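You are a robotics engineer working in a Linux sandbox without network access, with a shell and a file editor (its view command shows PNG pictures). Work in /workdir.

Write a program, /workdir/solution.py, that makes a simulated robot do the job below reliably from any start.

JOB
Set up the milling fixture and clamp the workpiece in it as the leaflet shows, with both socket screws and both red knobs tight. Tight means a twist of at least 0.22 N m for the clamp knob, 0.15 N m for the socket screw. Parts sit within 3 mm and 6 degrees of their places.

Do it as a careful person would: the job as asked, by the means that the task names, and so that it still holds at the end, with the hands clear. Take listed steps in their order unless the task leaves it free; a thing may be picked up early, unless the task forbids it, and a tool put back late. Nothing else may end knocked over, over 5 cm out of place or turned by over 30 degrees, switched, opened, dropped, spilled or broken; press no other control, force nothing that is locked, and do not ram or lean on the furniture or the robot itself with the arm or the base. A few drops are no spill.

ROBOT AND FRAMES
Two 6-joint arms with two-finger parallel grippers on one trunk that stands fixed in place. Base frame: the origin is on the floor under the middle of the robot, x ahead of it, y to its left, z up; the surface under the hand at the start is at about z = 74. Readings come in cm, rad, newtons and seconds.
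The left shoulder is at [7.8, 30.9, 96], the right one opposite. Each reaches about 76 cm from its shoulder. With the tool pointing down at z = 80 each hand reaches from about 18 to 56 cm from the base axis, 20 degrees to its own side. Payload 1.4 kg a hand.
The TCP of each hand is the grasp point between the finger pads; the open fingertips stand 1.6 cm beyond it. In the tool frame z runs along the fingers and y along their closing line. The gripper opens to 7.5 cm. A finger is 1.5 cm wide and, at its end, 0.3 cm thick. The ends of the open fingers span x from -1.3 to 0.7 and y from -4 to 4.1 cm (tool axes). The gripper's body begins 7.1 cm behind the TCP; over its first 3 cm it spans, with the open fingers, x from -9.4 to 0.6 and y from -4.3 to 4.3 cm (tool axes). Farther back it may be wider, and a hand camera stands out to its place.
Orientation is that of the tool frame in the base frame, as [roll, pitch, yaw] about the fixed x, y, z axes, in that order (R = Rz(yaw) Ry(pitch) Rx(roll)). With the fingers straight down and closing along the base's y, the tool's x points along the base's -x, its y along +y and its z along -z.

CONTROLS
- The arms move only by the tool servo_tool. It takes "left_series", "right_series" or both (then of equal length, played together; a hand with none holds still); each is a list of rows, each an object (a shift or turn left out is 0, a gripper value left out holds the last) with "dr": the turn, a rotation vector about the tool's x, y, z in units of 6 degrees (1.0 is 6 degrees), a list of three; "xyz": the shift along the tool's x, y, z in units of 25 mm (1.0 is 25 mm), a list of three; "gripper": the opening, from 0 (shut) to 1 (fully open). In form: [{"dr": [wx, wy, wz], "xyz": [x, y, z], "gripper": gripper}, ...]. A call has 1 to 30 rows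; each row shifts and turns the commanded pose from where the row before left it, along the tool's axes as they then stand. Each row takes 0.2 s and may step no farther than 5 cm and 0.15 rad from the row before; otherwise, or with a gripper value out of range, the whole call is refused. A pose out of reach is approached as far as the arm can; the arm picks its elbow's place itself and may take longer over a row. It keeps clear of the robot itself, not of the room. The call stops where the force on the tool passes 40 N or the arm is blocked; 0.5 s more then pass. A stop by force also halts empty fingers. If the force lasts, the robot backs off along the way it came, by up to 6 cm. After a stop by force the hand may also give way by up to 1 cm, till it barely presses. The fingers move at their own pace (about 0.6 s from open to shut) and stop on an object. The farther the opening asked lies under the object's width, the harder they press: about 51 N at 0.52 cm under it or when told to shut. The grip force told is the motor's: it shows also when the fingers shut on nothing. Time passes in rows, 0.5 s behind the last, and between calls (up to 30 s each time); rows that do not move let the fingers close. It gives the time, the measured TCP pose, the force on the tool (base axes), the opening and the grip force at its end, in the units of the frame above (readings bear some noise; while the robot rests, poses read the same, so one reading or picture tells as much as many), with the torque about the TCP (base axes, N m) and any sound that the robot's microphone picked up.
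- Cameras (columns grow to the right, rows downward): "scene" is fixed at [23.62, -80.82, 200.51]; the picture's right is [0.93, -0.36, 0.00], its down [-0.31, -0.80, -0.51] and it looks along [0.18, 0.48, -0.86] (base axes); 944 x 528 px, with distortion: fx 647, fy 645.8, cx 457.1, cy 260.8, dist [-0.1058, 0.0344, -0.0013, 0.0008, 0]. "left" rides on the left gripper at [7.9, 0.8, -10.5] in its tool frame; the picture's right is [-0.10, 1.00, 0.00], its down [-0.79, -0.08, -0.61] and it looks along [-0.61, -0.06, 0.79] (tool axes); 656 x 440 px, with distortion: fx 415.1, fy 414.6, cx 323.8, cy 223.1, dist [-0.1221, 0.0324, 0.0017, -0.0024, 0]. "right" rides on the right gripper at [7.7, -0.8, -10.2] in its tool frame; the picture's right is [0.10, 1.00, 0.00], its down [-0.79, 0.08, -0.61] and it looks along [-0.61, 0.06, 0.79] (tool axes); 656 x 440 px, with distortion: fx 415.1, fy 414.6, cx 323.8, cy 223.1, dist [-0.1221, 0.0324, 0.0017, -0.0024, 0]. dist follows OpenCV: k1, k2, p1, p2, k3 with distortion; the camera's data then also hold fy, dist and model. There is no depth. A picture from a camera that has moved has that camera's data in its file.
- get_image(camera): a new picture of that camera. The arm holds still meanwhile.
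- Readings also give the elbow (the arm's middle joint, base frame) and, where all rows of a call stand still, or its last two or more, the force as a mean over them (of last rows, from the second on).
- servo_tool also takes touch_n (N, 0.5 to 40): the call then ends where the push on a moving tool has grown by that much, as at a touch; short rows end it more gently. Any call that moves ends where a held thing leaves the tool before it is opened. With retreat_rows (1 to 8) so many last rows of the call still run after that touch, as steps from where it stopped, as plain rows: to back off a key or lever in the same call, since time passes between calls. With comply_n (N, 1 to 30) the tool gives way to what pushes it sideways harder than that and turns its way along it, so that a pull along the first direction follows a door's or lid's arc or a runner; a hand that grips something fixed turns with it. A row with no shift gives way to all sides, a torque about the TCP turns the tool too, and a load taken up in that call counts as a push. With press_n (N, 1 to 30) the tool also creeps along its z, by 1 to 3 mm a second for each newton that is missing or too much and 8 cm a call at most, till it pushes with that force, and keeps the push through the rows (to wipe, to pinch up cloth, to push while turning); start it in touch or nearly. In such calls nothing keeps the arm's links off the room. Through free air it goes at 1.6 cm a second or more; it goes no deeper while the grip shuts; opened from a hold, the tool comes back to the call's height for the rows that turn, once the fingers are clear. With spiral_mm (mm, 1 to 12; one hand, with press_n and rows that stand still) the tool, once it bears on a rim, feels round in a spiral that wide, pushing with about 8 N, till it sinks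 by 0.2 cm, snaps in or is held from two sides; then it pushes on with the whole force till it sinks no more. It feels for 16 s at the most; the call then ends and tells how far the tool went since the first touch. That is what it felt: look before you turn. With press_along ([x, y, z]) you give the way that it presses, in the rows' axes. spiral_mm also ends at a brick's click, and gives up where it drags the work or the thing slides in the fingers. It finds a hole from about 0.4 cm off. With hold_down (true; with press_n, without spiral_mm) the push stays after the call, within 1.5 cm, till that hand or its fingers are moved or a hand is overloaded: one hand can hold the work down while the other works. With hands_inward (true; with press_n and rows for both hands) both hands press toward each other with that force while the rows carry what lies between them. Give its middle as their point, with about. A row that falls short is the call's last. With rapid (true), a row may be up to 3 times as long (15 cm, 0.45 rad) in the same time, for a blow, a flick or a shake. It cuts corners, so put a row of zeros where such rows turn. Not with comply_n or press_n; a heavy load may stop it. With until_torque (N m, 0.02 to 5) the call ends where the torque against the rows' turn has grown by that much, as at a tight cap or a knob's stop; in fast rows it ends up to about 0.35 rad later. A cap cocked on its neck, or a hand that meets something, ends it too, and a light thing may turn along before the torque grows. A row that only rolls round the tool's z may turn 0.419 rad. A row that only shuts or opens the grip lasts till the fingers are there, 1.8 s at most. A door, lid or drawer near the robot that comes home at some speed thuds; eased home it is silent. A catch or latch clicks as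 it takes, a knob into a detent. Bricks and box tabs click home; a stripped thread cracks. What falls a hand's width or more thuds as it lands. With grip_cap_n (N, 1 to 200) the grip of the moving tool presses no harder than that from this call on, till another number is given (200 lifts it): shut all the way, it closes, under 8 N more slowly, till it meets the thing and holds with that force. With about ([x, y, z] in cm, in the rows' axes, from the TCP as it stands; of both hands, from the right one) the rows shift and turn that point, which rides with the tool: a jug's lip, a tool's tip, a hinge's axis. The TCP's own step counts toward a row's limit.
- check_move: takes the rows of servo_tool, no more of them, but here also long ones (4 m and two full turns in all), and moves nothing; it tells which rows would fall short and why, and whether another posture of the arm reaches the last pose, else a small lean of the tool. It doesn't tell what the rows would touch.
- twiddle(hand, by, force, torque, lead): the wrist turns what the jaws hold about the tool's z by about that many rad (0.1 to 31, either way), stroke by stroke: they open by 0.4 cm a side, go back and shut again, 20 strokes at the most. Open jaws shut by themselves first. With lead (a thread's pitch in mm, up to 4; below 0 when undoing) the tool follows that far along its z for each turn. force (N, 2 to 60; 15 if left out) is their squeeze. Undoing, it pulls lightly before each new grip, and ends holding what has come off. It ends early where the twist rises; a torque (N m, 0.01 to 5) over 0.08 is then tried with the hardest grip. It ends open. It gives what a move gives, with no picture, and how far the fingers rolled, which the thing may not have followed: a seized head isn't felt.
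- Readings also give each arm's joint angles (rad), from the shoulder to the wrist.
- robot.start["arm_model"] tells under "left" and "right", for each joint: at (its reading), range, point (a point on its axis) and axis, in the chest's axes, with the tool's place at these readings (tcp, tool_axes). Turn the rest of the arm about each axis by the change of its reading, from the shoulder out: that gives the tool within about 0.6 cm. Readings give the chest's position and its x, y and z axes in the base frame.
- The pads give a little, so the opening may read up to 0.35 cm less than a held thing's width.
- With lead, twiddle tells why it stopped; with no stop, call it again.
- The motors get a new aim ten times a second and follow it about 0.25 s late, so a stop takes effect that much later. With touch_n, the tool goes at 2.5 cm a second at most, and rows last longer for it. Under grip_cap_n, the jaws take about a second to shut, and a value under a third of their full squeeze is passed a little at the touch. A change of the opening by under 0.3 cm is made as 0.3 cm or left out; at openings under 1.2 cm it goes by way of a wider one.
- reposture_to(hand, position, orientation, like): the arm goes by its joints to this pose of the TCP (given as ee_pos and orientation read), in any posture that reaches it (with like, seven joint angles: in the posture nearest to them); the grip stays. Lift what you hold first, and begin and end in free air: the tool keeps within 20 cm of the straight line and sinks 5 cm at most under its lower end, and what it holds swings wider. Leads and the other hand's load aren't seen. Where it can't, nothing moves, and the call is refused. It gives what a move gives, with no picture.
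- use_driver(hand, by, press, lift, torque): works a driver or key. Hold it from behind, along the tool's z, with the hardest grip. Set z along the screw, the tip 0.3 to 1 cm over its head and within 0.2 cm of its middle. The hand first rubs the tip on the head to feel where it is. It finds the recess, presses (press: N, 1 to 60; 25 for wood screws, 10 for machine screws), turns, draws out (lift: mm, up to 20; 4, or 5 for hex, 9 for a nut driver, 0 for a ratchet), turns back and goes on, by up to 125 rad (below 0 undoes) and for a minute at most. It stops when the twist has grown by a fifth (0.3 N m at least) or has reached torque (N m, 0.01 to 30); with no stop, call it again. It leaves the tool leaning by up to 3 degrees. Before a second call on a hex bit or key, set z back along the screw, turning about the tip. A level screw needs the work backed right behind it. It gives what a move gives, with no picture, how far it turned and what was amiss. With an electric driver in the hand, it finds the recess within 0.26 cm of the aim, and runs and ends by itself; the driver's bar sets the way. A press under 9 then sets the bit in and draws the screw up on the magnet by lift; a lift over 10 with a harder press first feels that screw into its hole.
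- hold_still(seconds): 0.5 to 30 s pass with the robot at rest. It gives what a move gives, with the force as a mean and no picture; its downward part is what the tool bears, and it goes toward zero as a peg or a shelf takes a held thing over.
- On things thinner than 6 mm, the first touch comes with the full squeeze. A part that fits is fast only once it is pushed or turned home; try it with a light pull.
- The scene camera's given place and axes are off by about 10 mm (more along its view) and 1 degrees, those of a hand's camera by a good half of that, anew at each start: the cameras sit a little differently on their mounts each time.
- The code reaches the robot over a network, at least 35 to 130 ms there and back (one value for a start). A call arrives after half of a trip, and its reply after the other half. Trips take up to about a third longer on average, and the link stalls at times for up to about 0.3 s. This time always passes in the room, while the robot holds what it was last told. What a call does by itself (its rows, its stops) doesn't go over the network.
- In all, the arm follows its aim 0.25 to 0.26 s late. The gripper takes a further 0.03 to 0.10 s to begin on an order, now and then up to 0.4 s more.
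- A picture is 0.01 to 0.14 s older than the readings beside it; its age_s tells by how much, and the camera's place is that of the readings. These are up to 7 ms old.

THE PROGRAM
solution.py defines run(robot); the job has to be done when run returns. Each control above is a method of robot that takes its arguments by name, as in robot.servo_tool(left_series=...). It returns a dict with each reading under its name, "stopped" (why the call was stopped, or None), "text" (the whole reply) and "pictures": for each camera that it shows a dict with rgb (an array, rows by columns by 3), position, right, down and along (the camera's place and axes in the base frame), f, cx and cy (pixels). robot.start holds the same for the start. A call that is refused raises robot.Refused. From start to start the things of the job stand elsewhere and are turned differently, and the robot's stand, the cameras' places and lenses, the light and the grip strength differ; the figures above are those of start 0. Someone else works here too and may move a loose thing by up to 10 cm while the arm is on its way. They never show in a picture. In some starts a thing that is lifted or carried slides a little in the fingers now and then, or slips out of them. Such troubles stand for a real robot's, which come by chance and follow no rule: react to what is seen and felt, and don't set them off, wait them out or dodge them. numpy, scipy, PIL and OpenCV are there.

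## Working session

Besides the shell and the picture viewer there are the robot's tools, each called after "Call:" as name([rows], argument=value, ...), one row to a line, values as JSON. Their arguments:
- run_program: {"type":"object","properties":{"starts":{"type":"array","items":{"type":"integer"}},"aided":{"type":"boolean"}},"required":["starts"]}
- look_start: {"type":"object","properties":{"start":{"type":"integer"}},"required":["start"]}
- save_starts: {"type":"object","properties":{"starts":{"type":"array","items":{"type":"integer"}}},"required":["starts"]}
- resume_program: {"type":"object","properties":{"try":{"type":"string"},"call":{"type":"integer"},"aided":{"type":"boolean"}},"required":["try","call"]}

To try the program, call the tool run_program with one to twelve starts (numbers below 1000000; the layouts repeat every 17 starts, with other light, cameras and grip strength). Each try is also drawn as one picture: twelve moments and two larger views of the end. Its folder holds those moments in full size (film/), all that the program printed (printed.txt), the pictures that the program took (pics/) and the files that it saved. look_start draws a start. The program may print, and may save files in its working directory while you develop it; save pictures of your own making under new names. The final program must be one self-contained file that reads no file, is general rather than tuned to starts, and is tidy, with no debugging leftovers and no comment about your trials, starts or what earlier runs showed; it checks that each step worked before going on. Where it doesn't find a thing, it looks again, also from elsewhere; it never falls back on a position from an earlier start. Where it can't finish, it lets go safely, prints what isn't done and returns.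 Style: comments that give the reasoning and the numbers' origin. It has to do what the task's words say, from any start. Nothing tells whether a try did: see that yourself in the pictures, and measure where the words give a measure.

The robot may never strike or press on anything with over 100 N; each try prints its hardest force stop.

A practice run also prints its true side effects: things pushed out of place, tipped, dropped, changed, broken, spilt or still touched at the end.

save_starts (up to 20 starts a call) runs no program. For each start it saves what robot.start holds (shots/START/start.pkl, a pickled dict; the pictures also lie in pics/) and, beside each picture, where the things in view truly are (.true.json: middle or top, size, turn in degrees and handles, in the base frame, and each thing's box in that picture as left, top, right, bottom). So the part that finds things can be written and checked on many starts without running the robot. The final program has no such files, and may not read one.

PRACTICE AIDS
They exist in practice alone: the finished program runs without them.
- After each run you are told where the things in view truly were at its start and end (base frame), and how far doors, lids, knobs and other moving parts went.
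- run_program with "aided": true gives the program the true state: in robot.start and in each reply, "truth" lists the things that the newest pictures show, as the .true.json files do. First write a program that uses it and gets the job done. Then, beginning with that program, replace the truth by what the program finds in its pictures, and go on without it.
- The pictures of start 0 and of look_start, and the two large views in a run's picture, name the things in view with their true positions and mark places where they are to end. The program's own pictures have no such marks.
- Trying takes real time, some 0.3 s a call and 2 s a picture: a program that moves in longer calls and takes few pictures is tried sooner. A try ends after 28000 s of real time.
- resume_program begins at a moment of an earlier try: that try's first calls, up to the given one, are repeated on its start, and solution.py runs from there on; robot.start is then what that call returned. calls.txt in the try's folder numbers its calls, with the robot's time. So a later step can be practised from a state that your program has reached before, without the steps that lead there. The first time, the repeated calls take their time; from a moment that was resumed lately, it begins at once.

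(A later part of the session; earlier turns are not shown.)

```bash
cd /workdir && cat dev/src/60_find.py dev/src/70_plan.py dev/src/72_grips.py
```

```text
# --------------------------------------------------------------------------- finding things on the table

TABLE_MIDDLE, TABLE_HALF = np.array([8., 0]), np.array([27.5, 65])      # the part of it that the arms reach
EXPECTED = {PLUG_BLOCK: 1, KEY_BLOCK: 1, KEY: 1, KNOB: 2, POST: 2, BLOCK: 1, PIN: 2, WASHER: 2,
            STRAP: 2, BUTTON: 2, SCREW: 2, WORKPIECE: 1, BALL: 1}


def table_colour(views):
    """The commonest colour where the table must be, beside the plate."""
    spots = corners(np.arange(-15, 20, 1.), np.r_[-60:-18, 18:60], [TABLE])
    return np.median(np.vstack([sample(view.image, view.project(spots[view.shows(spots)])) for view in views]), axis=0)


def find_leaflet(views):
    """The leaflet's foot is a straight line with bare table before it and none behind."""
    frame = pose([32, 0, TABLE])
    patches = [Patch(view, frame, (24, 55), .5) for view in views]
    seen = sum(patch.open for patch in patches)
    bare = sum(patch.open & coloured(patch.image, patch.view.arm.table, "table") for patch in patches)
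    table = np.where(seen > 0, np.where(bare > .3 * seen, 1, -1), 0).astype(np.float32)
    behind, before = corners((.5, 2, 4, 6), np.arange(-20, 21), [0]), corners((-.7, -1.5, -3), np.arange(-20, 21), [0])
    beside = corners((0, 1, 2, 3), (-24, -23, -22, 22, 23, 24), [0])
    T = pose(corners(np.arange(16, 44, .5), np.arange(-24, 25, 1.5), [TABLE])[:, None], turn(2, rad(np.arange(-40, 41, 2))))
    value = lambda X: sample(table, (apply(T, X) - frame[:3, 3])[..., :2] * [2, -2] + (patches[0].size - 1) / 2).sum(-1)
    score = value(before) + value(beside) - value(behind)
    return Thing(LEAFLET, T[np.unravel_index(score.argmax(), score.shape)])


def candidates(views, colour, known, middle, half, heights):
    """Places where most views show the colour and no known thing accounts for it; largest first."""
    loose = [(coloured(view.image, view.arm.table, colour) & view.open, view.covered(known, 4) == 0) for view in views]
    loose = [(cv2.dilate(cv2.morphologyEx((mask & clear).view(np.uint8), cv2.MORPH_OPEN, np.ones((3, 3), np.uint8)),
                         np.ones((5, 5), np.uint8)), clear) for mask, clear in loose]
    found = []
    for z in heights:
        votes = voters = 0
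        for view, (mask, clear) in zip(views, loose):
            patch = Patch(view, pose(level(middle, z)), half, .25)
            patch.fine = 1
            weight = patch.open * patch.redrawn(clear) / norm(view.camera[:3, 3] - patch.on_level(
                np.dstack(np.meshgrid(*map(np.arange, patch.size))), z)) ** 2
            votes, voters = votes + weight * patch.redrawn(mask), voters + weight
        _, _, stats, middles = cv2.connectedComponentsWithStats((votes > .6 * voters + 1e-4).view(np.uint8))
        found += [(area / 16, patch.place(*at)) for area, at in zip(stats[1:, 4], middles[1:]) if area > 5]
    kept = []
    for area, place in sorted(found, key=lambda x: -x[0]):
        if all(norm((place - other)[:2]) > 1 + .4 * np.sqrt(size) for size, other in kept):
            kept.append((area, place))
    return kept


def best_views(views, place, radius, known, count=3):
    """The nearest views that show all round a place."""
    X = place + np.vstack([radius * circle(8), radius / 2 * circle(4), [[0, 0, 0], EZ]])
    rated = []
    for view in views:
        eye = view.camera[:3, 3]
        shown = view.shows(X)
        if shown.mean() > .4 and unit(eye - place)[2] > .4:
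            for thing in known:
                shown &= ~thing.hides(eye, X) | (thing.distance(X) < 0)
            rated.append((shown.mean() ** 4 / norm(eye - place), view))
    rated.sort(key=lambda x: -x[0])
    return [view for rating, view in rated[:count] if rating > .3 * rated[0][0]]


def support(place, known):
    """The heights at which something over a place may rest."""
    heights = {TABLE}
    for thing in known:
        for piece in thing.shape.pieces:
            if not piece.turned and thing.T[2, 2] > .99 and thing.shape is not LEAFLET:
                top = thing.T[2, 3] + piece.points[:, 2].max()
                if piece.distance(apply(inv(thing.T), [np.r_[place[:2], top - .1]]))[0] < .9:
                    heights.add(round(top, 1))
    return sorted(heights)


def identify(views, shapes, place, area, known):
    """The best fit of each shape that could be what is seen at a place; the best one first."""
    fits = []
    for shape in shapes:
        own = best_views(views, place, shape.radius * .8, known)
        if own and .025 < area / shape.radius ** 2 < 8:
            heights = [TABLE + .5] if shape is KEY else support(place, known) if shape.radius < 6 else [TABLE]
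            poses = [shape.resting(R, level(place[:2], z)) for R in shape.attitudes() for z in heights]
            fits.append(best_match(own, shape, poses, .6 + .5 * shape.radius, known))
    return sorted(fits, key=lambda fit: -fit[0])


def survey(views, known, middle, half):
    """The things that are still missing, as far as the views show them in a part of the table.

    The large and the bright are taken first, and explain their pixels.
    """
    missing = {shape: count - sum(thing.shape is shape for thing in known) for shape, count in EXPECTED.items()}
    known, found = list(known), []
    for colour in ("wood", "red", "blue", "yellow", "black", "steel"):
        shapes = [shape for shape in EXPECTED if shape.colour == colour and missing[shape] > 0]
        heights = (TABLE + .6, TABLE + 1.9, TABLE + 3) + (TABLE + 9.6,) * (KEY in shapes)
        for area, place in candidates(views, colour, known, middle, half, heights) if shapes else ():
            if all(thing.distance(place[None])[0] > .2 for _, thing in found):
                fits = identify(views, [shape for shape in shapes if (shape is KEY) == (place[2] > 5)], place, area, known)
                if fits and fits[0][0] > (.33 if colour == "steel" else .4):
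                    found.append(fits[0])
                    known.append(fits[0][1])
    found.sort(key=lambda fit: -fit[0])
    LOG('survey', [(t.shape.name[-6:], round(float(x), 2), t.middle.round(1)) for x, t in found])
    return [thing for shape, count in missing.items() for thing in [thing for _, thing in found if thing.shape is shape][:count]]


# --------------------------------------------------------------------------- keeping clear

def arm_balls(arm, q, hand):
    """Middles and radii of balls that fill the hand and the arm, for joint angles q (n x 6)."""
    joints = apply(arm.stand, arm.chain.joints(q))
    share = np.array([0, .25, .5, .75, 1])[:, None]
    forearm = joints[:, 1:2] * (1 - share) + joints[:, 2:3] * share
    return (np.concatenate([apply(arm.tool(q), hand[:, :3]), forearm], 1),
            np.r_[hand[:, 3], [5.] * len(share)])


def clearance(X, radii, things, floor=TABLE, enough=3.):
    """The least room (cm, up to `enough`) that each set of balls X (n x m x 3) has."""
    room = np.minimum((X[..., 2] - radii).min(1) - floor, enough)
    reach = radii + enough
    low, high = (X - reach[:, None]).min((0, 1)), (X + reach[:, None]).max((0, 1))
    under = X[..., 2] - reach
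    for thing in things:
        points = apply(thing.T, thing.shape.points)
        a, b = points.min(0), points.max(0)
        if (a < high).all() and (b > low).all():
            i, j = np.nonzero((under < b[2]) & (abs(X[..., 0] - (a[0] + b[0]) / 2) < reach + (b[0] - a[0]) / 2)
                              & (abs(X[..., 1] - (a[1] + b[1]) / 2) < reach + (b[1] - a[1]) / 2))
            np.minimum.at(room, i, thing.distance(X[i, j]) - radii[j])
    return room


def route(arm, start, goal, room_at, margin=1.5):
    """Joint angles from start to goal: up, across no higher than need be, and down; or None.

    `room_at(q)` gives the clearance. Near the two ends the way may be as tight as they are.
    """
    span = max(abs(goal - start).max() / .1, norm(arm.tool(goal)[:3, 3] - arm.tool(start)[:3, 3]) / 1.5)
    share = np.linspace(0, 1, int(span) + 2)
    level_way = start + share[:, None] * (goal - start)
    ends = room_at(level_way[[0, -1]]) - .1
    needed = np.minimum(margin, np.minimum(ends[0] + .4 * share * span, ends[1] + .4 * (1 - share) * span))
    rises = np.r_[np.arange(-9, 12, 1.5), 12:31:3]
    grid = arm.chain.raised(level_way[:, None], rises)
    free = room_at(grid.reshape(-1, 6)).reshape(grid.shape[:2]) >= needed[:, None]
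    free &= (arm.slack(grid) > .03) | (rises >= 0)
    # The cheapest chain of free cells; within a column it may climb while the cells are free.
    cost, came = np.where(rises == 0, 0, np.inf), []
    for column in free:
        stretch = np.where(column, np.cumsum(~column), np.nan)
        total = np.where(stretch[:, None] == stretch, cost + .3 * abs(rises[:, None] - rises), np.inf)
        cost = total.min(1) + .5 * rises
        came.append(total.argmin(1))
    chain = [list(rises).index(0)]
    if np.isinf(cost[chain[0]]):
        return None
    for before in came[::-1]:
        chain.insert(0, before[chain[0]])
    height = arm.tool(level_way)[:, 2, 3]
    z = height + np.maximum(rises[chain[:-1]], rises[chain[1:]])
    z = np.minimum(np.maximum.accumulate(z), np.maximum.accumulate(z[::-1])[::-1])     # no dips
    way = arm.chain.raised(level_way, z - height)
    up, down = (arm.chain.raised(level_way[k], np.linspace(0, z[k] - height[k], int((z[k] - height[k]) / 1.5) + 2))
                for k in (0, -1))
    if ((room_at(way) < needed - .3).any() or arm.slack(way).min() < min(arm.slack(level_way).min(), .02) - .005
            or any(room_at(leg).min() < min(end, margin) - .15 for leg, end in zip((up, down), ends))):
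        return None
    return np.vstack([up[1:], thinned(way), down[::-1][1:]])


def thinned(path, tolerance=.006):
    """The path without the points that lie about on the way between their neighbours."""
    if len(path) < 3:
        return path[1:]
    off = abs(path - np.linspace(path[0], path[-1], len(path))).max(1)
    worst = off.argmax()
    if off[worst] < tolerance:
        return path[-1:]
    return np.vstack([thinned(path[:worst + 1], tolerance), thinned(path[worst:], tolerance)])


# --------------------------------------------------------------------------- ways to hold a part

class Grips:
    """Ways to pinch a shape across one width: tool poses in the shape's frame, and their costs.

    The pads close along the y axis of `frame` and touch the shape within the ranges `x` and
    `z` there. The wider the touch is spread, the better the grip resists twisting.
    """

    def __init__(self, shape, width, x, z, frame=np.eye(4), grams=0, extra=0):
        self.shape, self.width = shape, width
        touch = corners(np.linspace(*x, int((x[1] - x[0]) / .2) + 1), [0], np.linspace(*z, 13))
        anchors = corners(np.linspace(*x, int((x[1] - x[0]) / 1.6) // 2 * 2 + 3)[1:-1], [0], [max(np.mean(z), z[1] - .8)])
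        steepest = 180 if len(shape.rests) > 1 and shape.folds in (0, 6) else 66
        R = turn(1, rad(np.arange(-steepest, min(steepest + 1, 180), 6.))) @ DOWN
        if shape.folds == 1:
            R = np.concatenate([R, turn(2, np.pi) @ R])
        # The anchor lies on the finger's last 1.3 cm.
        spots = corners((-.5, -.25, 0, .25, .5) if x[1] - x[0] < 1 else (-.4, 0, .4), [0], (1.45, 1.3, 1.1, .9, .6, .3))
        poses = (pose(anchors[:, None, None], R[:, None]) @ pose(-spots)).reshape(-1, 4, 4)
        on = apply(inv(poses), touch)
        inside = np.min([1.6 - on[..., 2], on[..., 2] + 1, FINGER_EDGE - on[..., 0], (on[..., 0] - on[..., 2] + 2.3) * .7], 0)
        weight = np.clip(inside / .3, 0, 1) + 1e-6
        middle = weight @ touch / weight.sum(1)[:, None]
        spread = np.sqrt((weight * norm(touch - middle[:, None]) ** 2).sum(1) / weight.sum(1))
        hanging = abs(middle[:, 0])
        cost = extra + (.5 + (.03 + grams / 1500) * hanging) / (spread + .05) + 1 - np.minimum(weight.sum(1) / 12, 1)
        good = (spread > .09) & (weight.sum(1) > 3)
        self.poses, self.costs = frame @ poses[good], cost[good]


ACROSS = turn(2, np.pi / 2)
ALL_GRIPS = [*(Grips(shape, 1.6, (0, 0), (1.2, 2.4)) for shape in (BUTTON, PIN, BALL)),
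             Grips(POST, 1.6, (0, 0), (1.2, 4.2)), Grips(PIN, 1, (0, 0), (2.4, 3.4), extra=2),
             Grips(SCREW, 1.3, (0, 0), (2.2, 3)), Grips(WASHER, 2.2, (0, 0), (0, .8)),
             Grips(KNOB, 3.2, (-.8, .8), (1.2, 2.2)), Grips(STRAP, 2.4, (-4.1, 3.1), (0, 1.2)),
             Grips(BLOCK, 2.4, (-3, 3), (0, 1.6)), Grips(BLOCK, 6, (-1.2, 1.2), (0, 1.6), pose(R=ACROSS)),
             Grips(WORKPIECE, 5.6, (-5.6, 5.6), (0, 1.8), grams=280),
             # What lies across the arm's way can be taken by its two ends.
             *(Grips(shape, shape.height, (-.2, .2), (-.25, .25), pose(shape.middle, shape.rests[1].T @ ACROSS), extra=1)
               for shape in (SCREW, BUTTON, PIN, POST, BALL))]
GRIPS = {shape: [grips for grips in ALL_GRIPS if grips.shape is shape] for shape in EXPECTED}


def twins(shape, T):
    """The poses that look like T. For a round thing that lies, the two with its y axis level."""
    if shape.folds or abs(T[2, 2]) > .9:
        count = shape.folds or 24
        return T @ pose(R=turn(2, np.arange(count) * 2 * np.pi / count))
    return T @ pose(R=turn(2, np.arctan2(T[2, 1], T[2, 0]) + np.array([0, np.pi])))


def cramp(arm, tools, balls, things):
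    """The cost of too little room. The fingertips may come close to what lies flat under them."""
    X, radii = arm_balls(arm, arm.angles(tools), balls)
    tips = np.r_[balls[:, 2] > .9, np.zeros(len(radii) - len(balls), bool)]
    body = clearance(X[:, ~tips], radii[~tips], things, TABLE, 1.)
    under = clearance(X[:, tips], radii[tips], things, TABLE, .4)
    beside = clearance(X[:, tips] + .3 * EZ, radii[tips], things, TABLE, .7)
    room = np.minimum(body + .15, beside + .3)
    return np.where((np.minimum(body, under) > .04) & (beside > .12), 1.5 * (1 / np.maximum(room, .1) - 1) + .05 / np.maximum(under, .04), np.inf)


def stances(arm, grips, T, gape, things, rises):
    """For each grip, the least cost of holding the part at T, and the twin of T that has it.

    The hand must have room there and `rises` over it, with the fingers up to `gape` wider
    than the part. The cost is infinite where it hasn't, and grows near limits and obstacles.
    Without `things` only the table counts, which is much quicker.
    """
    copies = twins(grips.shape, T)
    tools = copies[:, None] @ grips.poses
    balls = hand_balls(min(grips.width + gape, FULL_OPENING), grips.width)
    upward = tools[:1 if abs(T[2, 2]) > .9 else None, :, 2]
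    low = (upward[..., :3] @ balls[:, :3].T - balls[:, 3]).min(-1) + upward[..., 3] - TABLE
    cost = np.full(tools.shape[:2], np.inf)
    twin, grip = np.nonzero((abs(tools[..., 2, 1]) < .21) & (low > .04))
    slack = np.min([arm.slack(arm.angles(shifted(tools[twin, grip], rise * EZ))) for rise in rises], 0)
    cost[twin, grip] = np.where(slack > .04, .12 / np.maximum(slack, .04), np.inf)
    for failed in arm.failures:
        cost += 1.5 * (norm((tools - failed)[..., :3, :].reshape(*cost.shape, 12) * np.tile([1, 1, 1, .1], 3)) < .45)
    # From less than 28 degrees above, the camera tells distances poorly.
    cost += (np.maximum(.47 - tools[..., 2, :3] @ unit(arm.eye[:3, 3] - 1.3 * EZ), 0) / .2) ** 2
    if things is None:
        cost += .05 / np.clip(low, .04, .4)
        return cost.min(0), copies[cost.argmin(0)]
    # Clearance takes the longest to work out: each grip's twins are tried best first, till one has room.
    best, chosen, every = np.full(cost.shape[1], np.inf), np.zeros(cost.shape[1], int), np.arange(cost.shape[1])
    for twin in cost.argsort(0):
        grip = np.nonzero(cost[twin, every] < best - .5)[0]
        if len(grip):
            twin = twin[grip]
            total = cost[twin, grip] + np.max([cramp(arm, shifted(tools[twin, grip], rise * EZ), balls, things)
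                                               for rise in rises], 0)
            better = total < best[grip]
            best[grip[better]], chosen[grip[better]] = total[better], twin[better]
    return best, copies[chosen]


class Seat(Thing):
    """A part's place. Coming down, the part meets its guide at the height `entry` and is let go
    at `release`. A threaded one then rests at `start`, and is screwed down from there."""

    def __init__(self, shape, place, z, entry, start=None, release=None, yaw=0):
        super().__init__(shape, pose(level(place, z), turn(2, rad(yaw))))
        self.entry, self.start = entry, start or z
        self.release = release or self.start
        self.part, self.caught, self.turns = None, False, 0.

    def at(self, z):
        return shifted(self.T, EZ * (z - self.T[2, 3]))


def leaflet_steps():
    """The places, in the leaflet's order.

    The collars stand 1.2 cm high and carry the workpiece (1.8 cm), on which the straps
    (1.2 cm) and then the washers (0.8 cm) lie.
    """
    pegs = lambda shape, holes: [Seat(shape, hole, -1.2, 0) for hole in holes]
    return [[Seat(BLOCK, TAPPED_HOLES.mean(0), 0, 0, yaw=90)],
            [Seat(SCREW, hole, -.6, 1.6, start=-.1, release=.7) for hole in TAPPED_HOLES],
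            pegs(PIN, PIN_HOLES) + pegs(BUTTON, BUTTON_HOLES),
            pegs(BALL, BALL_HOLES) + pegs(POST, POST_HOLES),
            [Seat(WORKPIECE, (0, 0), 1.2, 2.7, yaw=90)],
            [Seat(STRAP, stud, 3, STUD_TOP, yaw=-90 * np.sign(stud[1])) for stud in STUDS],
            [Seat(WASHER, stud, 4.2, STUD_TOP, release=4.5) for stud in STUDS],
            [Seat(KNOB, stud, 5, STUD_TOP, start=5.72) for stud in STUDS]]
```

```bash
cd /workdir && cat dev/src/75_cell.py dev/src/78_moves.py
```

```text
# --------------------------------------------------------------------------- the two arms at the table

class Cell:
    """The arms and what is known of their surroundings; moves them and takes pictures."""

    def __init__(self, robot):
        self.robot = robot
        self.random = np.random.default_rng(0)
        self.arms = [Arm(robot, side) for side in ("right", "left")]
        self.calibration = Calibration(self.arms)
        self.lens = {arm.side: View(arm, robot.start["pictures"][arm.side]) for arm in self.arms}
        self.plate = Thing(PLATE, pose())
        self.studs = [Thing(STUD, pose(level(place))) for place in STUDS]
        self.things = [self.plate, *self.studs]
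        self.surveyed = False
        self.working = None                 # the arm that is out over the table

    def other(self, arm):
        return self.arms[arm is self.arms[0]]

    def obstacles(self, arm, without=()):
        things = self.things if self.surveyed else [Thing(UNSEEN, arm.stand)]
        return [Thing(TRUNK, arm.stand)] + [thing for thing in things if thing not in without and thing is not arm.held]

    def body(self, arm):
        """An arm as an obstacle for the other one."""
        middles = np.linspace(*apply(arm.stand, arm.chain.joints(arm.q))[1:3], 4)
        pieces = [block("black", *zip(p - 5, p + 5)) for p in middles]
        return [Thing(Shape("arm", pieces), pose()), Thing(HAND, arm.tool())]

    def room(self, arm, q, opening=None, without=()):
        """Clearance of the arm, with what it holds, at joint angles q (n x 6)."""
        balls = hand_balls(arm.opening if opening is None else opening)
        if arm.held:
            balls = np.vstack([balls, np.pad(apply(arm.grasp, arm.held.shape.skin), ((0, 0), (0, 1)))])
        return clearance(*arm_balls(arm, q, balls), self.obstacles(arm, without) + self.body(self.other(arm)))

    def travel(self, arm, goal, without=()):
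        room_at = lambda q: self.room(arm, q, without=without)
        way = route(arm, arm.goal, goal, room_at)
        for _ in range(40 if way is None else 0):
            via = arm.chain.raised((arm.goal + goal) / 2 + self.random.normal(0, .35, 6), 8.)
            if arm.slack(via) > .1 and room_at(via[None])[0] > 2:
                legs = [route(arm, *ends, room_at) for ends in ((arm.goal, via), (via, goal))]
                if all(leg is not None for leg in legs):
                    way = np.vstack(legs)
                    break
        if way is None:
            raise NoWay("no free way for the arm")
        fading = np.exp(-norm(goal - arm.goal))         # what was learnt holds only near where it was
        arm.trim, arm.shift = arm.trim * fading, arm.shift * fading
        if arm.follow(way):
            raise Trouble("the arm was stopped on its way")
        arm.resync()

    def park(self, arm):
        """Put the hand beside the robot, where it is in nobody's way."""
        heading = 1.15 * arm.out
        place = arm.chain.base + 27 * np.array([np.cos(heading), np.sin(heading), 0]) + 4 * EZ
        self.travel(arm, arm.chain.angles(pose(place, attitude(heading, 0))))

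    def go(self, arm, goal, without=()):
        """Travel, after the other arm has made room."""
        if self.working is not arm:
            if self.working:
                self.park(self.working)
            self.working = arm
        self.travel(arm, goal, without)

    def approach(self, arm, T):
        """Travel to just over a pose, since quick moves overshoot by a centimetre, and come down slowly."""
        self.go(arm, arm.chain.raised(arm.angles(T), 1.8))
        arm.slide(T)

    def viewpoints(self, arm, targets, distances, tilts, count=1500):
        """Random safe joint angles from which the camera faces one of the targets."""
        between = lambda low, high: self.random.uniform(low, high, count)
        target = targets[self.random.integers(len(targets), size=count)]
        outward = target - apply(arm.stand, [arm.chain.base])
        R = attitude(np.arctan2(outward[:, 1], outward[:, 0]) + between(-.9, .9), between(*tilts), between(-1.3, 1.3))
        # The fingers cover the picture's lower half, so the target is put into the upper one.
        sight = unit(np.c_[between(-.25, .25), between(-.35, -.05), np.ones(count)]) * between(*distances)[:, None]
        sight = apply(arm.eye, sight)
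        q = arm.angles(pose(target - (R @ sight[..., None])[..., 0], R))
        q = q[(arm.slack(q) > .1) & (q[:, 2] > .35)]
        things = self.obstacles(arm)
        return q[clearance(*arm_balls(arm, q, hand_balls(arm.opening)), things, TABLE + 5) > 2] if len(q) else q

    def sees(self, arm, q, X):
        """Which points the camera would have in its picture, beside the fingers (n x m)."""
        lens = self.lens[arm.side]
        lens.opening = arm.opening
        return sample(lens.free(25), lens.pixels(apply(inv(arm.tool(q) @ arm.eye), X)), cv2.INTER_NEAREST) > 0

    def tour(self, arm, stops):
        """Take a picture at each of the joint angles, always going to the nearest next."""
        stops, views = list(stops), []
        while stops:
            with contextlib.suppress(NoWay):
                self.go(arm, stops.pop(int(np.argmin([abs(q - arm.goal).max() for q in stops]))))
                views.append(arm.look())
        return views

    def overview(self, arm, spots, times, distances):
        """Pictures that show each of the spots several times, as far as the arm can see them."""
        spots = spots[norm(spots - apply(arm.stand, [arm.chain.base])) < 84]
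        if not len(spots):
            return []
        q = self.viewpoints(arm, spots, distances, (-.6, .3), 4000)
        sight = (arm.tool(q) @ arm.eye)[:, None, :3, 3] - spots
        shown = self.sees(arm, q, spots) & (norm(sight) < distances[1] + 10) & (unit(sight)[..., 2] > .6)
        wanted, stops = np.full(len(spots), times), []
        while len(q) and (shown @ wanted).max() > min(5, len(spots) / 10):
            best = (shown @ wanted).argmax()
            stops.append(q[best])
            wanted = np.maximum(wanted - shown[best], 0)
            shown[abs(q - q[best]).max(1) < .25] = False
        return self.tour(arm, stops)

    def close_look(self, place, radius, elevation=1.4):
        """A picture of a place from nearby, from as nearly `elevation` rad over the horizon as can be."""
        X = place + np.vstack([radius * circle(8), [[0, 0, 0]]])
        options = []
        for arm in self.arms:
            q = self.viewpoints(arm, place[None], (14, 22), (-.8, .7), 3000)
            q = q[self.sees(arm, q, X).all(1)] if len(q) else q
            if len(q):
                sight = (arm.tool(q) @ arm.eye)[:, :3, 3] - place
                cost = (3 * abs(np.arcsin(unit(sight)[:, 2]) - elevation) + .1 * norm(sight) + .3 * abs(q - arm.goal).max(1)
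                        - .1 * self.sees(arm, q, level(HOLES[norm(level(HOLES) - place) < 12])).sum(1) + 2 * (arm is not self.working))
                for k in cost.argsort()[:12]:
                    hidden = np.any([thing.hides(place + sight[k], X) & (thing.distance(X) > .3) for thing in self.things], 0)
                    options.append((cost[k] + 3 * hidden.mean(), arm, q[k]))
        for _, arm, q in sorted(options, key=lambda option: option[0]):
            if views := self.tour(arm, [q]):
                return views[0]
        raise Trouble("a place can't be looked at")

    def learn_from(self, view):
        """Add a picture to the calibration, if the plate is found in it by its holes."""
        camera = match_holes(view)
        if camera is not None:
            camera, information, good, share = fit_camera(view, camera, PLATE_EDGES, (6, 6, 5, 4, 3, 3, 2, 2, 2), 1.8)
            if good > 90 and share > .55:
                self.calibration.add(view, camera, information)
                return True
        return False

    def calibrate(self, arm, wanted=12):
        """Look at the plate from postures as different as can be."""
        edges = PLATE_EDGES[::4, :3]
        for _ in range(3):
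            known = [arm.true(links) for links, _, _ in self.calibration.sights[arm.side]]
            missing = max(wanted - len(known), 8 - sum(q[1:4].sum() < 3.1 for q in known))
            if missing <= 0:
                return
            q = self.viewpoints(arm, level(HOLES[2:6]), (20, 38), (-.2, .8), 5000)
            q = q[self.sees(arm, q, edges).mean(1) > .7]
            stops = []
            for _ in range(missing):
                stops.append(q[norm(q[:, None] - np.array(known + stops + [arm.goal])).min(1).argmax()])
            for view in self.tour(arm, stops):
                self.learn_from(view)
            self.calibration.solve()
        if len(self.calibration.sights[arm.side]) < wanted // 2:
            raise Trouble("the plate can't be seen well enough")

    def get_bearings(self):
        """Take the overview and calibrate both arms; gives the overview's pictures."""
        for arm in sorted(self.arms, key=lambda arm: -arm.out * arm.tool()[1, 3]):
            arm.grip(FULL_OPENING)
            self.park(arm)
        views = []
        for arm in self.arms:
            half = apply(arm.stand, corners(np.arange(22, 82, 3), arm.out * np.arange(-6, 72, 3), [74]))
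            own = self.overview(arm, half, 2, (28, 46))
            self.calibration.tips[arm.side] = fingertip_pixels(own)
            if not sum(self.learn_from(view) for view in own) + len(views):
                raise Trouble("the plate isn't found")
            self.calibration.solve()
            self.calibrate(arm)
            arm.table = table_colour(own)
            views += own
        return views

    def search(self, middle, radius):
        """Look round a place for the things that are missing."""
        steps = np.arange(-radius, radius + 1, 2.5)
        spots = level(middle[:2], TABLE) + corners(steps, steps, [0])
        spots = spots[(norm(spots[:, :2] - middle[:2]) < radius + 1) & (abs(spots[:, :2] - TABLE_MIDDLE) < TABLE_HALF).all(1)]
        away = [norm(spots - apply(arm.stand, [arm.chain.base])) - 10 * (arm is self.working) for arm in self.arms]
        views = []
        for arm, own in sorted(zip(self.arms, (away[0] <= away[1], away[0] > away[1])), key=lambda x: x[0] is not self.working):
            if own.any():
                arm.grip(FULL_OPENING)
                views += self.overview(arm, spots[own], 3, (20, 34))
        low, high = spots.min(0)[:2] - 2, spots.max(0)[:2] + 2
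        self.things += survey(views, self.things, (low + high) / 2, (high - low) / 2)
        KEEP('search', (self, views, (low + high) / 2, (high - low) / 2))


# --------------------------------------------------------------------------- planning a part's way to its seat

TAKE_GAPE, LEAVE_GAPE = 1.4, .7     # how much wider than the part the fingers are, coming and going
HOVER = 3.5                         # the hand looks at a part from this far over its grip
RELAY_COST = 6.


class Stop:
    """A pose in which a part may be taken or left, with the cost of each arm's grips there."""

    def __init__(self, cell, shape, T, thing=None, seat=None):
        self.cell, self.shape, self.T, self.thing, self.seat = cell, shape, T, thing, seat
        self.rate(bool(thing or seat))

    def rate(self, exactly, without=()):
        gape, rises = (LEAVE_GAPE, np.linspace(0, self.seat.entry - self.T[2, 3] + 1, 3)) if self.seat else (TAKE_GAPE, (0, HOVER))
        rated = [stances(arm, grips, self.T, gape, self.cell.obstacles(arm, (self.thing, *without)) if exactly else None, rises)
                 for arm in self.cell.arms for grips in GRIPS[self.shape]]
        self.costs, self.twins = map(np.concatenate, zip(*rated))
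        self.exact = exactly


class Move:
    """One arm takes a thing with one grip, and brings it to a stop."""

    def __init__(self, cell, source, index, target, cost):
        self.thing, self.seat, self.cost = source.thing, target.seat, cost
        self.start, self.end = source.twins[index], target.twins[index]
        for self.arm, grips in itertools.product(cell.arms, GRIPS[source.shape]):
            if index < len(grips.poses):
                self.width, self.grip = grips.width, grips.poses[index]
                return
            index -= len(grips.poses)


def free_spots(cell, shape, without):
    """Roomy places on the table: one handy for each arm, and two for both."""
    spots = corners(np.arange(-16, 18.), np.arange(-50, 51.), [TABLE + .5])
    room = np.min([thing.distance(spots) for thing in cell.obstacles(cell.arms[0], without)], 0) - shape.radius
    awkward = [abs(norm((spots - apply(arm.stand, [arm.chain.base]))[:, :2]) - 39) for arm in cell.arms]
    chosen = []
    for bother in (*awkward, np.maximum(*awkward), np.maximum(*awkward)):
        rating = np.where(room > 1, np.minimum(room, 5) - .25 * np.maximum(bother, 3), -np.inf)
        chosen.append(level(spots[rating.argmax(), :2], TABLE))
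        room[norm(spots - chosen[-1]) < 5] = 0
    return chosen


def plan(cell, seat, loose):
    """The first move of the cheapest way to get one of the loose things to a seat, or None.

    Where no single grip suits both ends, the part is put down in between, up to three times:
    for the other arm, or to be turned. Those stops are rated roughly until a plan uses them.
    """
    shape = seat.shape
    own = np.concatenate([grips.costs for _ in cell.arms for grips in GRIPS[shape]])
    goal = Stop(cell, shape, seat.at(seat.release), seat=seat)
    sources, relays = [Stop(cell, shape, thing.T, thing) for thing in loose], []
    if min((source.costs + own + goal.costs).min() for source in sources) > RELAY_COST + 7:
        relays = [Stop(cell, shape, shape.resting(R, spot)) for spot in free_spots(cell, shape, ())
                  for R in shape.attitudes(15)]
    stops = [goal] + relays
    # A part on a narrow foot is easily knocked over.
    toll = np.array([0] + [RELAY_COST + 3 * (stop.T[2, 2] > .9 and shape.pieces[0].half[0] < .6) + 5 * (shape is SCREW and stop.T[2, 2] > .9)
                           for stop in relays])
    while True:
        costs = np.array([stop.costs for stop in stops])
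        onward, after = np.r_[0, np.full(len(relays), np.inf)], np.zeros(len(stops), int)
        for _ in range(4):
            leave = costs + (toll + onward)[:, None]        # the cost from leaving it there with each grip
            where, rest = leave.argmin(0), leave.min(0) + own
            grip = (costs + rest).argmin(1)
            onward[1:], after[1:] = (costs + rest).min(1)[1:], where[grip][1:]
        source = min(sources, key=lambda source: (source.costs + rest).min())
        index = (source.costs + rest).argmin()
        if np.isinf(cost := source.costs[index] + rest[index]):
            return None
        chain = [where[index]]
        while chain[-1] and len(chain) < 5:
            chain.append(after[chain[-1]])
        rough = [stops[k] for k in chain if not stops[k].exact]
        if not rough:
            move = Move(cell, source, index, stops[chain[0]], cost)
            move.relays = len(chain) - 1
            return move
        for stop in rough:
            stop.rate(True, [source.thing])
```

```bash
cd /workdir && cat dev/src/80_hands.py dev/src/85_turn.py dev/src/90_job.py
```

```text
# --------------------------------------------------------------------------- taking and placing parts

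def nearest_twin(shape, T, like):
    """Of the poses that look like T, the one that is turned least from `like`."""
    if shape.folds and not (shape is KNOB and T[2, 3] > 4):     # on its stud a knob may be turned anyhow
        copies = twins(shape, T)
        return copies[(copies[:, :3, :3] * like[:3, :3]).sum((1, 2)).argmax()]
    axis = np.cross(like[:3, 2], T[:3, 2])
    return pose(T[:3, 3], rot(unit(axis) * np.arctan2(norm(axis), like[:3, 2] @ T[:3, 2])) @ like[:3, :3])


def levelled(thing):
    """The thing's pose, turned about its middle into the nearest way in which it can rest."""
    R = thing.T[:3, :3]
    if thing.shape.folds:
        up = max((rest[2] for rest in thing.shape.rests), key=lambda up: up @ R[2])
    else:
        height = min((rest[2, 2] for rest in thing.shape.rests), key=lambda z: abs(z - R[2, 2]))
        up = np.r_[unit(R[2, :2]) * np.sqrt(max(1 - height ** 2, 0)), height]
    axis = np.cross(R @ up, EZ)
    return about(thing.middle, rot(unit(axis) * np.arcsin(min(norm(axis), 1)))) @ thing.T


def believable(shape):
    """The least quality of a true fit; bare steel shows poorly."""
    return .33 if shape.colour == "steel" else .45


class Hands(Cell):
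    """Takes loose parts and puts them down or into their seats."""

    def __init__(self, robot):
        super().__init__(robot)
        self.marks = list(self.studs)       # the things whose places are exact

    def others(self, thing):
        return [other for other in self.things if other is not thing]

    def register(self, view, near):
        return register(view, self.marks, [other for other in self.others(self.plate) if other not in self.marks], near)

    def reach_down(self, arm, T):
        """From over a grip's pose, bring the open fingers down round the part."""
        tips = apply(T, [[0, 0, 1.3]])[0]
        now = lambda: apply(arm.tool(), [[0, 0, 1.3]])[0]
        over = shifted(T, EZ * (now()[2] - tips[2] - .4))
        for _ in range(3):
            if norm(gap(over, arm.tool())[:2]) > .25:
                arm.slide(over)
        arm.slide(shifted(T, .8 * EZ))
        arm.poise(T, tips, .6, .11, .05)
        for _ in range(3):
            if now()[2] > tips[2] + .12:
                arm.lower(now(), tips[2] - .05)

    def take(self, move):
        """Pick the move's thing up; False where it lies otherwise than the plan assumed."""
        arm, thing, shape = move.arm, move.thing, move.thing.shape
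        arm.grip(move.width + TAKE_GAPE)
        self.approach(arm, shifted(move.start @ move.grip, HOVER * EZ))
        view = arm.look()
        others = self.others(thing)
        if self.plate.distance(thing.middle[None])[0] < 5:
            self.register(view, thing.middle)
        fits = recognise(view, thing, 2, support(thing.middle, others), others)
        quality, seen = fits[0]
        LOG('take', shape.name, arm.side, f'cost {move.cost:.1f} r{move.relays} lean {np.degrees(np.arccos(-arm.tool()[2,2])):.0f}', 'q', np.array([f[0] for f in fits[:3]]), 'off', seen.middle - thing.middle, view=view, things=[seen])
        if quality < believable(shape):
            self.look_for(thing)
            return False
        thing.T = levelled(seen)
        start = nearest_twin(shape, thing.T, move.start)
        off = gap(start, move.start)
        if norm(off[:3]) > 1 or norm(off[3:]) > .2:
            return False
        T = start @ move.grip
        self.reach_down(arm, T)
        miss = gap(inv(T) @ arm.tool(), np.eye(4))
        arm.grip(0)
        LOG('  grip miss', miss[:3], 'opening', arm.opening)
        if not move.width - .5 < arm.opening < move.width + .45:
            arm.failures.append(T)
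            arm.grip(move.width + TAKE_GAPE)
            self.rise(arm, HOVER)
            return False
        arm.held, arm.width = thing, move.width
        arm.grasp = inv(nudged(np.eye(4), miss * [1, 0, 1, 0, 1, 0])) @ inv(move.grip)
        self.rise(arm, HOVER)
        return True

    def rise(self, arm, height):
        arm.goal = arm.q
        path = arm.line(shifted(arm.tool(), height * EZ), .6)
        if arm.slack(path).min() < .02:
            path = arm.chain.raised(arm.goal, np.linspace(0, height, 5)[1:])
        arm.follow(path)
        arm.resync()

    def inspect(self, arm, seat=None):
        """Look at the part in the hand and, over a seat, at the plate."""
        view, thing = arm.look(), arm.held
        thing.T = view.tool @ arm.grasp
        share, grasp = fit_in_hand(view, thing.shape, arm.grasp, in_front(view, thing, self.things))
        change = gap(grasp, arm.grasp) * [1, 1, 1, 57, 57, 57]
        if share > .4:
            arm.grasp = grasp
        thing.T = view.tool @ arm.grasp
        fit = self.register(view, seat.at(seat.entry)[:3, 3]) if seat else (0, 0)
        thing.T = view.tool @ arm.grasp
        LOG(f'  hand {share:.2f}', change[[0, 2, 4]], f'reg {fit[0]} {fit[1]:.2f}', arm.shift, 'at', thing.T[:3, 3] - seat.at(seat.entry)[:3, 3] if seat else '', view=view, things=[thing] + (self.marks if seat else []))
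        return view

    def let_go(self, arm, height):
        """Open as wide as there is room for, so that the rising fingers don't brush the part."""
        thing, arm.held = arm.held, None
        arm.step(np.zeros(6))
        tool, things = shifted(arm.tool(), .3 * EZ)[None], self.obstacles(arm, [thing])
        gapes = [gape for gape in (2.2, 1.4) if cramp(arm, tool, hand_balls(min(arm.width + gape, FULL_OPENING)), things)[0] < 2]
        arm.grip(arm.width + max(gapes, default=LEAVE_GAPE))
        self.rise(arm, height)

    def lay_down(self, move):
        arm, thing = move.arm, move.thing
        self.approach(arm, shifted(move.end @ inv(arm.grasp), 1.3 * EZ))
        self.inspect(arm)
        end = nearest_twin(thing.shape, move.end, thing.T)
        arm.poise(end @ inv(arm.grasp), end[:3, 3], .8, .3, .1)
        arm.lower(arm.part()[:3, 3], end[2, 3] - .4)
        thing.T = arm.part()
        LOG('  laid', gap(thing.T, end))
        thing.T = shifted(levelled(thing), EZ * (end[2, 3] - thing.T[2, 3]))
        self.let_go(arm, HOVER)

    def line_up(self, arm, seat, place):
        """Poise the held part over a place; it is looked at again if it had far to go."""
        for _ in range(3):
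            self.inspect(arm, seat)
            before = arm.part()
            entry = nearest_twin(seat.shape, pose(level(place, seat.entry - .1), seat.T[:3, :3]), before)
            arm.poise(entry @ inv(arm.grasp), entry[:3, 3], .8, yaw=.012 if seat.shape.folds in (1, 2) else .05)
            LOG('  poise', *DEV['poise'])
            moved = gap(arm.part(), before)
            if norm(moved[:2]) < .8 and norm(moved[3:]) < .07:
                return

    def insert(self, move, place):
        """Bring the held part down into its seat, whose guide is at `place`, and let it go."""
        arm, thing, seat = move.arm, move.thing, move.seat
        height = lambda: arm.part()[2, 3]
        inside = lambda: height() < max(seat.entry - .35, seat.release + .3)
        self.approach(arm, shifted(move.end, EZ * (seat.entry + 1.4 - move.end[2, 3])) @ inv(arm.grasp))
        for attempt in range(5):
            self.line_up(arm, seat, place)
            arm.lower(arm.part()[:3, 3], max(seat.entry - .7, seat.release - .35))
            # On a rim, the part is rubbed round till it finds its way; so it is where it jams.
            for size in (.03, .045):
                LOG('  probe', arm.part()[:3, 3] - seat.at(seat.entry)[:3, 3], arm.force)
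                if not inside():
                    arm.wiggle(size)
                else: break
            if inside() and height() > seat.release + .15:
                arm.slide(shifted(arm.tool(), EZ * (seat.release - .35 - height())), learn=False)
                for size in (.04, .07):
                    LOG('  down', arm.part()[:3, 3] - seat.at(seat.release)[:3, 3], arm.force)
                    if height() > seat.release + .3 and seat.shape is not SCREW:
                        arm.wiggle(size)
                    else: break
            if inside():
                # A part that slides up between the fingers feels the same as one that goes in.
                self.inspect(arm)
                if height() < max(seat.entry - .25, seat.release + .45):
                    break
            self.rise(arm, max(seat.entry + 1.1 - height(), .5))
        else:
            raise Trouble(f"the {thing.shape.name} won't go in")
        thing.T = nearest_twin(thing.shape, seat.at(seat.start), arm.part())
        self.let_go(arm, seat.entry - seat.release + 2)

    def put_aside(self, move):
        """Lay the held part on the table, wherever its grip allows."""
        arm, shape, options = move.arm, move.thing.shape, []
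        for spot, R in itertools.product(free_spots(self, shape, [move.thing]), list(shape.attitudes(30))):
            for end in twins(shape, shape.resting(R, spot)):
                tool = end @ inv(arm.grasp)
                if arm.slack(arm.angles(tool)) > .1 and self.room(arm, arm.angles(shifted(tool, .3 * EZ))[None])[0] > .15:
                    options.append((norm(gap(tool, arm.tool()) * [.05, .05, 0, 1, 1, 1]), end))
        for _, move.end in sorted(options, key=lambda option: option[0])[:5]:
            with contextlib.suppress(NoWay):
                return self.lay_down(move)
        raise Trouble(f"there is nowhere to put the {shape.name}")

    def is_seated(self, seat, thing):
        """Whether pictures show the thing in its seat: one from where the hand is, in doubt two more.

        It is fitted at the seat's height, so one that stands too high shows as shifted. A guided
        part is either in its guide or far off; the block has only the pictures to go by.
        """
        shape, others, T = thing.shape, self.others(thing), thing.T
        for elevation in (1.4, 1.3, 1.2) if shape is BLOCK else (None, 1., .7):
            view = self.close_look(thing.middle, min(shape.radius, 4), elevation) if elevation else self.working.look()
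            self.register(view, thing.middle)
            quality, seen = recognise(view, Thing(shape, T), 0, (), others)[0]
            sight = seen.middle - view.camera[:3, 3]
            seen.T = shifted(levelled(seen), sight * (Thing(shape, T).middle[2] - seen.middle[2]) / sight[2])
            off = gap(nearest_twin(shape, seen.T, T), T)
            LOG('  check', quality, off[:2], np.degrees(off[5]), view=view, things=[seen])
            if quality > believable(shape):
                thing.T = seen.T if shape in (BLOCK, STRAP) else T
                if norm(off[:2]) < (.25 if shape is BLOCK else .45) and (abs(off[5]) < rad(3.5) or shape.folds not in (1, 2)):
                    return True
                thing.T = seen.T
        if quality < believable(shape):
            self.look_for(thing)
        return False

    def look_for(self, thing):
        """Forget a thing that isn't where it was, and search as far as it may have been moved or have rolled."""
        self.things.remove(thing)
        self.search(thing.middle, 12)
# --------------------------------------------------------------------------- screwing down

PITCH = .125                                # M8
TURNS = {SCREW: 4, KNOB: 5.8}               # from the thread's start till the part bears
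TIGHT = {SCREW: .15, KNOB: .22}             # N m, as the task asks
RUNNING = .06                               # N m that the wrist's own friction shows while it rolls
WIDEST = {SCREW: 1.3, KNOB: 3.6}
HEADINGS = rad(np.arange(180, -180, -6))    # clockwise, seen from above


def turning_grip(place, lean):
    """A tool pose on the upright axis through a place, with the lowest finger corner at its height."""
    R = attitude(0, lean)
    T = pose(place - R @ [np.clip(lean * .7, -.3, .3), 0, 1.2], R)
    return shifted(T, EZ * (place[2] - apply(T, [[.7 if lean >= 0 else -.7, 0, 1.6]])[0, 2]))


def swept(place, tool, angles):
    """A tool pose turned about the upright axis through a place."""
    return np.array([about(place, R) for R in turn(2, angles)]) @ tool


def longest_run(good):
    """The first and last heading of the longest stretch over which `good` holds; it is circular."""
    first = good.argmin()
    runs = [list(run) for ok, run in itertools.groupby(range(first, first + len(good)), lambda k: good[k % len(good)]) if ok]
    return HEADINGS[0] + (HEADINGS[1] - HEADINGS[0]) * np.array(max(runs, key=len, default=[0]))[[0, -1]]


class Turner(Hands):
    """Turns screws and knobs in strokes. The hand may lean: it swings round their axis as a whole."""

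    def sweep(self, arm, seat, tool, drop=0.):
        """The headings between which the hand can swing round a seat's part, there and `drop` cm lower."""
        balls = hand_balls(WIDEST[seat.shape] + TAKE_GAPE, WIDEST[seat.shape] - .4 * (seat.shape is KNOB))
        tools = swept(seat.T[:3, 3], tool, HEADINGS)
        good = np.min([arm.slack(arm.angles(shifted(tools, z * EZ))) for z in (1.5, -drop)], 0) > .08
        if good.any():
            good[good] = cramp(arm, shifted(tools[good], -drop * EZ), balls, self.obstacles(arm, [seat.part])) < 2.5
        return longest_run(good)

    def best_sweep(self, seat, z, drop):
        """The arm, its first pose and the angle of the longest stroke, with the fingertips at the height z."""
        options = []
        for arm, lean in itertools.product(self.arms, rad(np.arange(-24, 43, 6))):
            tool = turning_grip(level(seat.T[:2, 3], z), lean)
            first, last = self.sweep(arm, seat, tool, drop)
            options.append(((first - last) * (1 - .4 * abs(lean - .1)) * (1 + .1 * (arm is self.working)),
                            arm, swept(seat.T[:3, 3], tool, [first])[0], first - last))
        _, arm, tool, angle = max(options, key=lambda option: option[0])
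        if angle < .3:
            raise Trouble(f"there is no room to turn the {seat.shape.name}")
        return arm, tool, angle

    def stroke(self, arm, seat, angle, press=0.):
        """Swing the hand clockwise round a seat, its aim `press` cm too low; gives the twists felt (N m).

        The robot's own stop on torque is misled by the arm's friction, so the twist is read
        between short pieces. It grows by 0.75 N m a radian once the part bears. Fingers slip
        on a screw's head at about 0.3 N m; a knob is left when it has 1.5 times what is asked.
        """
        place, tool, arm.goal = seat.T[:3, 3], shifted(arm.tool(), -press * EZ), arm.q
        done, twists = 0, [0]
        while done < angle - .05 and not (seat.shape is KNOB and twists[-1] > 1.5 * TIGHT[KNOB]):
            piece = min(angle - done, 2 if seat.turns < TURNS[seat.shape] - 1 else .4 if seat.shape is KNOB else .8)
            if arm.follow(arm.angles(swept(place, tool, -done - np.linspace(0, piece, int(piece / .115) + 2)[1:]))):
                break
            done += piece
            seat.turns += seat.caught * piece / (2 * np.pi)
            twists.append(arm.torque[2] + np.cross(arm.tool()[:3, 3] - place, arm.force)[2] / 100 - RUNNING)
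        return twists

    def has_caught(self, arm):
        """Try with a light pull whether the thread has taken the part in the hand."""
        before = arm.tool()
        arm.slide(shifted(before, .7 * EZ), learn=False)
        rise = arm.tool()[2, 3] - before[2, 3]
        LOG('  pull', rise, arm.force)
        arm.slide(shifted(before, -.1 * EZ), learn=False)
        return rise < .25

    def screw_in(self, seat, home=True):
        """Turn a seat's screw or knob till its thread has caught and, with `home`, till it is tight."""
        shape, place = seat.shape, seat.T[:3, 3]
        # The fingertips follow the knob's rim down. They keep off the block while it can still swing.
        z, drop = (seat.start + 1, seat.start - place[2]) if shape is KNOB else (BLOCK.height + (.2 if home else .65), 0)
        arm, first, angle = self.best_sweep(seat, z, drop)
        LOG('sweep', shape.name, arm.side, f'{np.degrees(angle):.0f} lean {np.degrees(np.arccos(-first[2,2])):.0f}')
        arm.grip(WIDEST[shape] + TAKE_GAPE)
        self.approach(arm, shifted(first, 2 * EZ))
        self.register(arm.look(), place + z * EZ)
        twists, misses = [0, 0], 0
        while True:
            tool = shifted(first, -min(seat.turns * PITCH, drop) * EZ)
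            self.reach_down(arm, tool)
            held = -.7 < arm.grip(0) - WIDEST[shape] < .2
            swung = lambda: wrap(-gap(arm.tool(), tool)[5] - 2.5) + 2.5
            if held and not seat.caught:
                self.stroke(arm, seat, min(angle, 1.), .4)
                seat.caught = self.has_caught(arm)
            if held and seat.caught and home:
                twists += (own := self.stroke(arm, seat, angle - swung()))
                LOG(f'  stroke {seat.turns:.1f} o {arm.opening:.2f}', np.array(own[1:]))
            misses += not (held and seat.caught and arm.opening > .5)
            twist = sorted(twists)[-1 if shape is KNOB else -2]     # slipping fingers give a rougher reading
            finished = twist > 1.5 * TIGHT[KNOB] if shape is KNOB else twist > 1.3 * TIGHT[SCREW] if home else seat.caught
            arm.step(np.zeros(6))
            arm.grip(WIDEST[shape] + TAKE_GAPE)
            if finished or misses > 7 or seat.turns > 2 * TURNS[shape]:
                break
            self.rise(arm, .9)
            arm.follow(arm.angles(swept(place, shifted(tool, .9 * EZ), np.linspace(-swung(), 0, int(abs(swung()) / .125) + 2))))
            if not held:
                self.register(arm.look(), place + z * EZ)
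        self.rise(arm, 3)
        if not seat.caught or home and twist < TIGHT[shape]:
            raise Trouble(f"the {shape.name} " + ("isn't tight" if seat.caught else "doesn't catch its thread"))
        if home:
            seat.part.T = seat.T
# --------------------------------------------------------------------------- the job

class Job(Turner):
    def __init__(self, robot):
        super().__init__(robot)
        self.seats = [seat for step in leaflet_steps() for seat in step]
        self.done = []                      # the seats whose parts are in and, if threaded, tight

    def loose(self, shape):
        return [thing for thing in self.things if thing.shape is shape and all(seat.part is not thing for seat in self.seats)]

    def look_around(self):
        views = self.get_bearings()
        KEEP('views', (self, views))
        self.things.append(find_leaflet(views))
        self.things += survey(views, self.things, TABLE_MIDDLE, TABLE_HALF)
        self.surveyed = True

    def guide(self, seat):
        """Where a part has to enter: a screw at the block's hole, as that lies."""
        if seat.shape is not SCREW:
            return seat.T[:2, 3]
        holes = apply(self.seats[0].part.T, level(np.array(BLOCK.holes)[:, :2]))
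        return holes[norm(holes - seat.T[:3, 3]).argmin(), :2]

    def next_move(self, seat):
        for _ in range(2):
            if not self.loose(seat.shape):
                self.search(TABLE_MIDDLE, 70)
        if not self.loose(seat.shape):
            raise Trouble(f"no {seat.shape.name} is found")
        move = plan(self, seat, self.loose(seat.shape))
        if move is None:
            raise Trouble(f"the {seat.shape.name} is out of reach")
        return move

    def carry_out(self, move):
        """Make a move; tells whether that has filled its seat."""
        arm, thing = move.arm, move.thing
        try:
            try:
                if not self.take(move):
                    return False
                if not move.seat:
                    self.lay_down(move)
                    return False
                self.insert(move, self.guide(move.seat))
            except Dropped:
                raise
            except Trouble as trouble:
                LOG('TROUBLE', trouble)
                arm.failures.append((move.end if arm.held else move.start) @ move.grip)
                self.rise(arm, 2)
                if arm.held:
                    self.put_aside(move)
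                return False
        except Dropped as trouble:
            LOG('TROUBLE', trouble)
            thing.T, arm.held = arm.part(), None
            self.rise(arm, 3)
            self.look_for(thing)
            return False
        return self.is_seated(move.seat, thing)

    def fill(self, seat):
        for _ in range(16):
            move = self.next_move(seat)
            if self.carry_out(move):
                seat.part = move.thing
                if seat.shape in (PIN, BUTTON, POST, WORKPIECE):
                    self.marks.append(move.thing)
                return
        raise Trouble(f"the {seat.shape.name} couldn't be fitted")

    def work(self):
        """The leaflet's steps. One screw alone would let the block swing, so both are started before either is tight."""
        for seat in self.seats:
            if seat.part:
                continue
            checkpoint(self, seat.shape.name)
            try:
                self.fill(seat)
            except Trouble as trouble:
                if not DEV.get('skip') or seat.shape in (BLOCK, PIN, WORKPIECE, STRAP): raise
                LOG('SKIP', trouble); print('SKIP', trouble)
                continue
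            if seat.shape not in TIGHT:
                self.done.append(seat)
            elif seat is self.seats[1]:
                self.screw_in(seat, home=False)
            else:
                for threaded in [seat] + self.seats[1:2] * (seat.shape is SCREW):
                    checkpoint(self, 'turn')
                    self.screw_in(threaded)
                    self.done.append(threaded)

    def stand_clear(self):
        arm = self.working
        if arm:
            self.park(arm)
```

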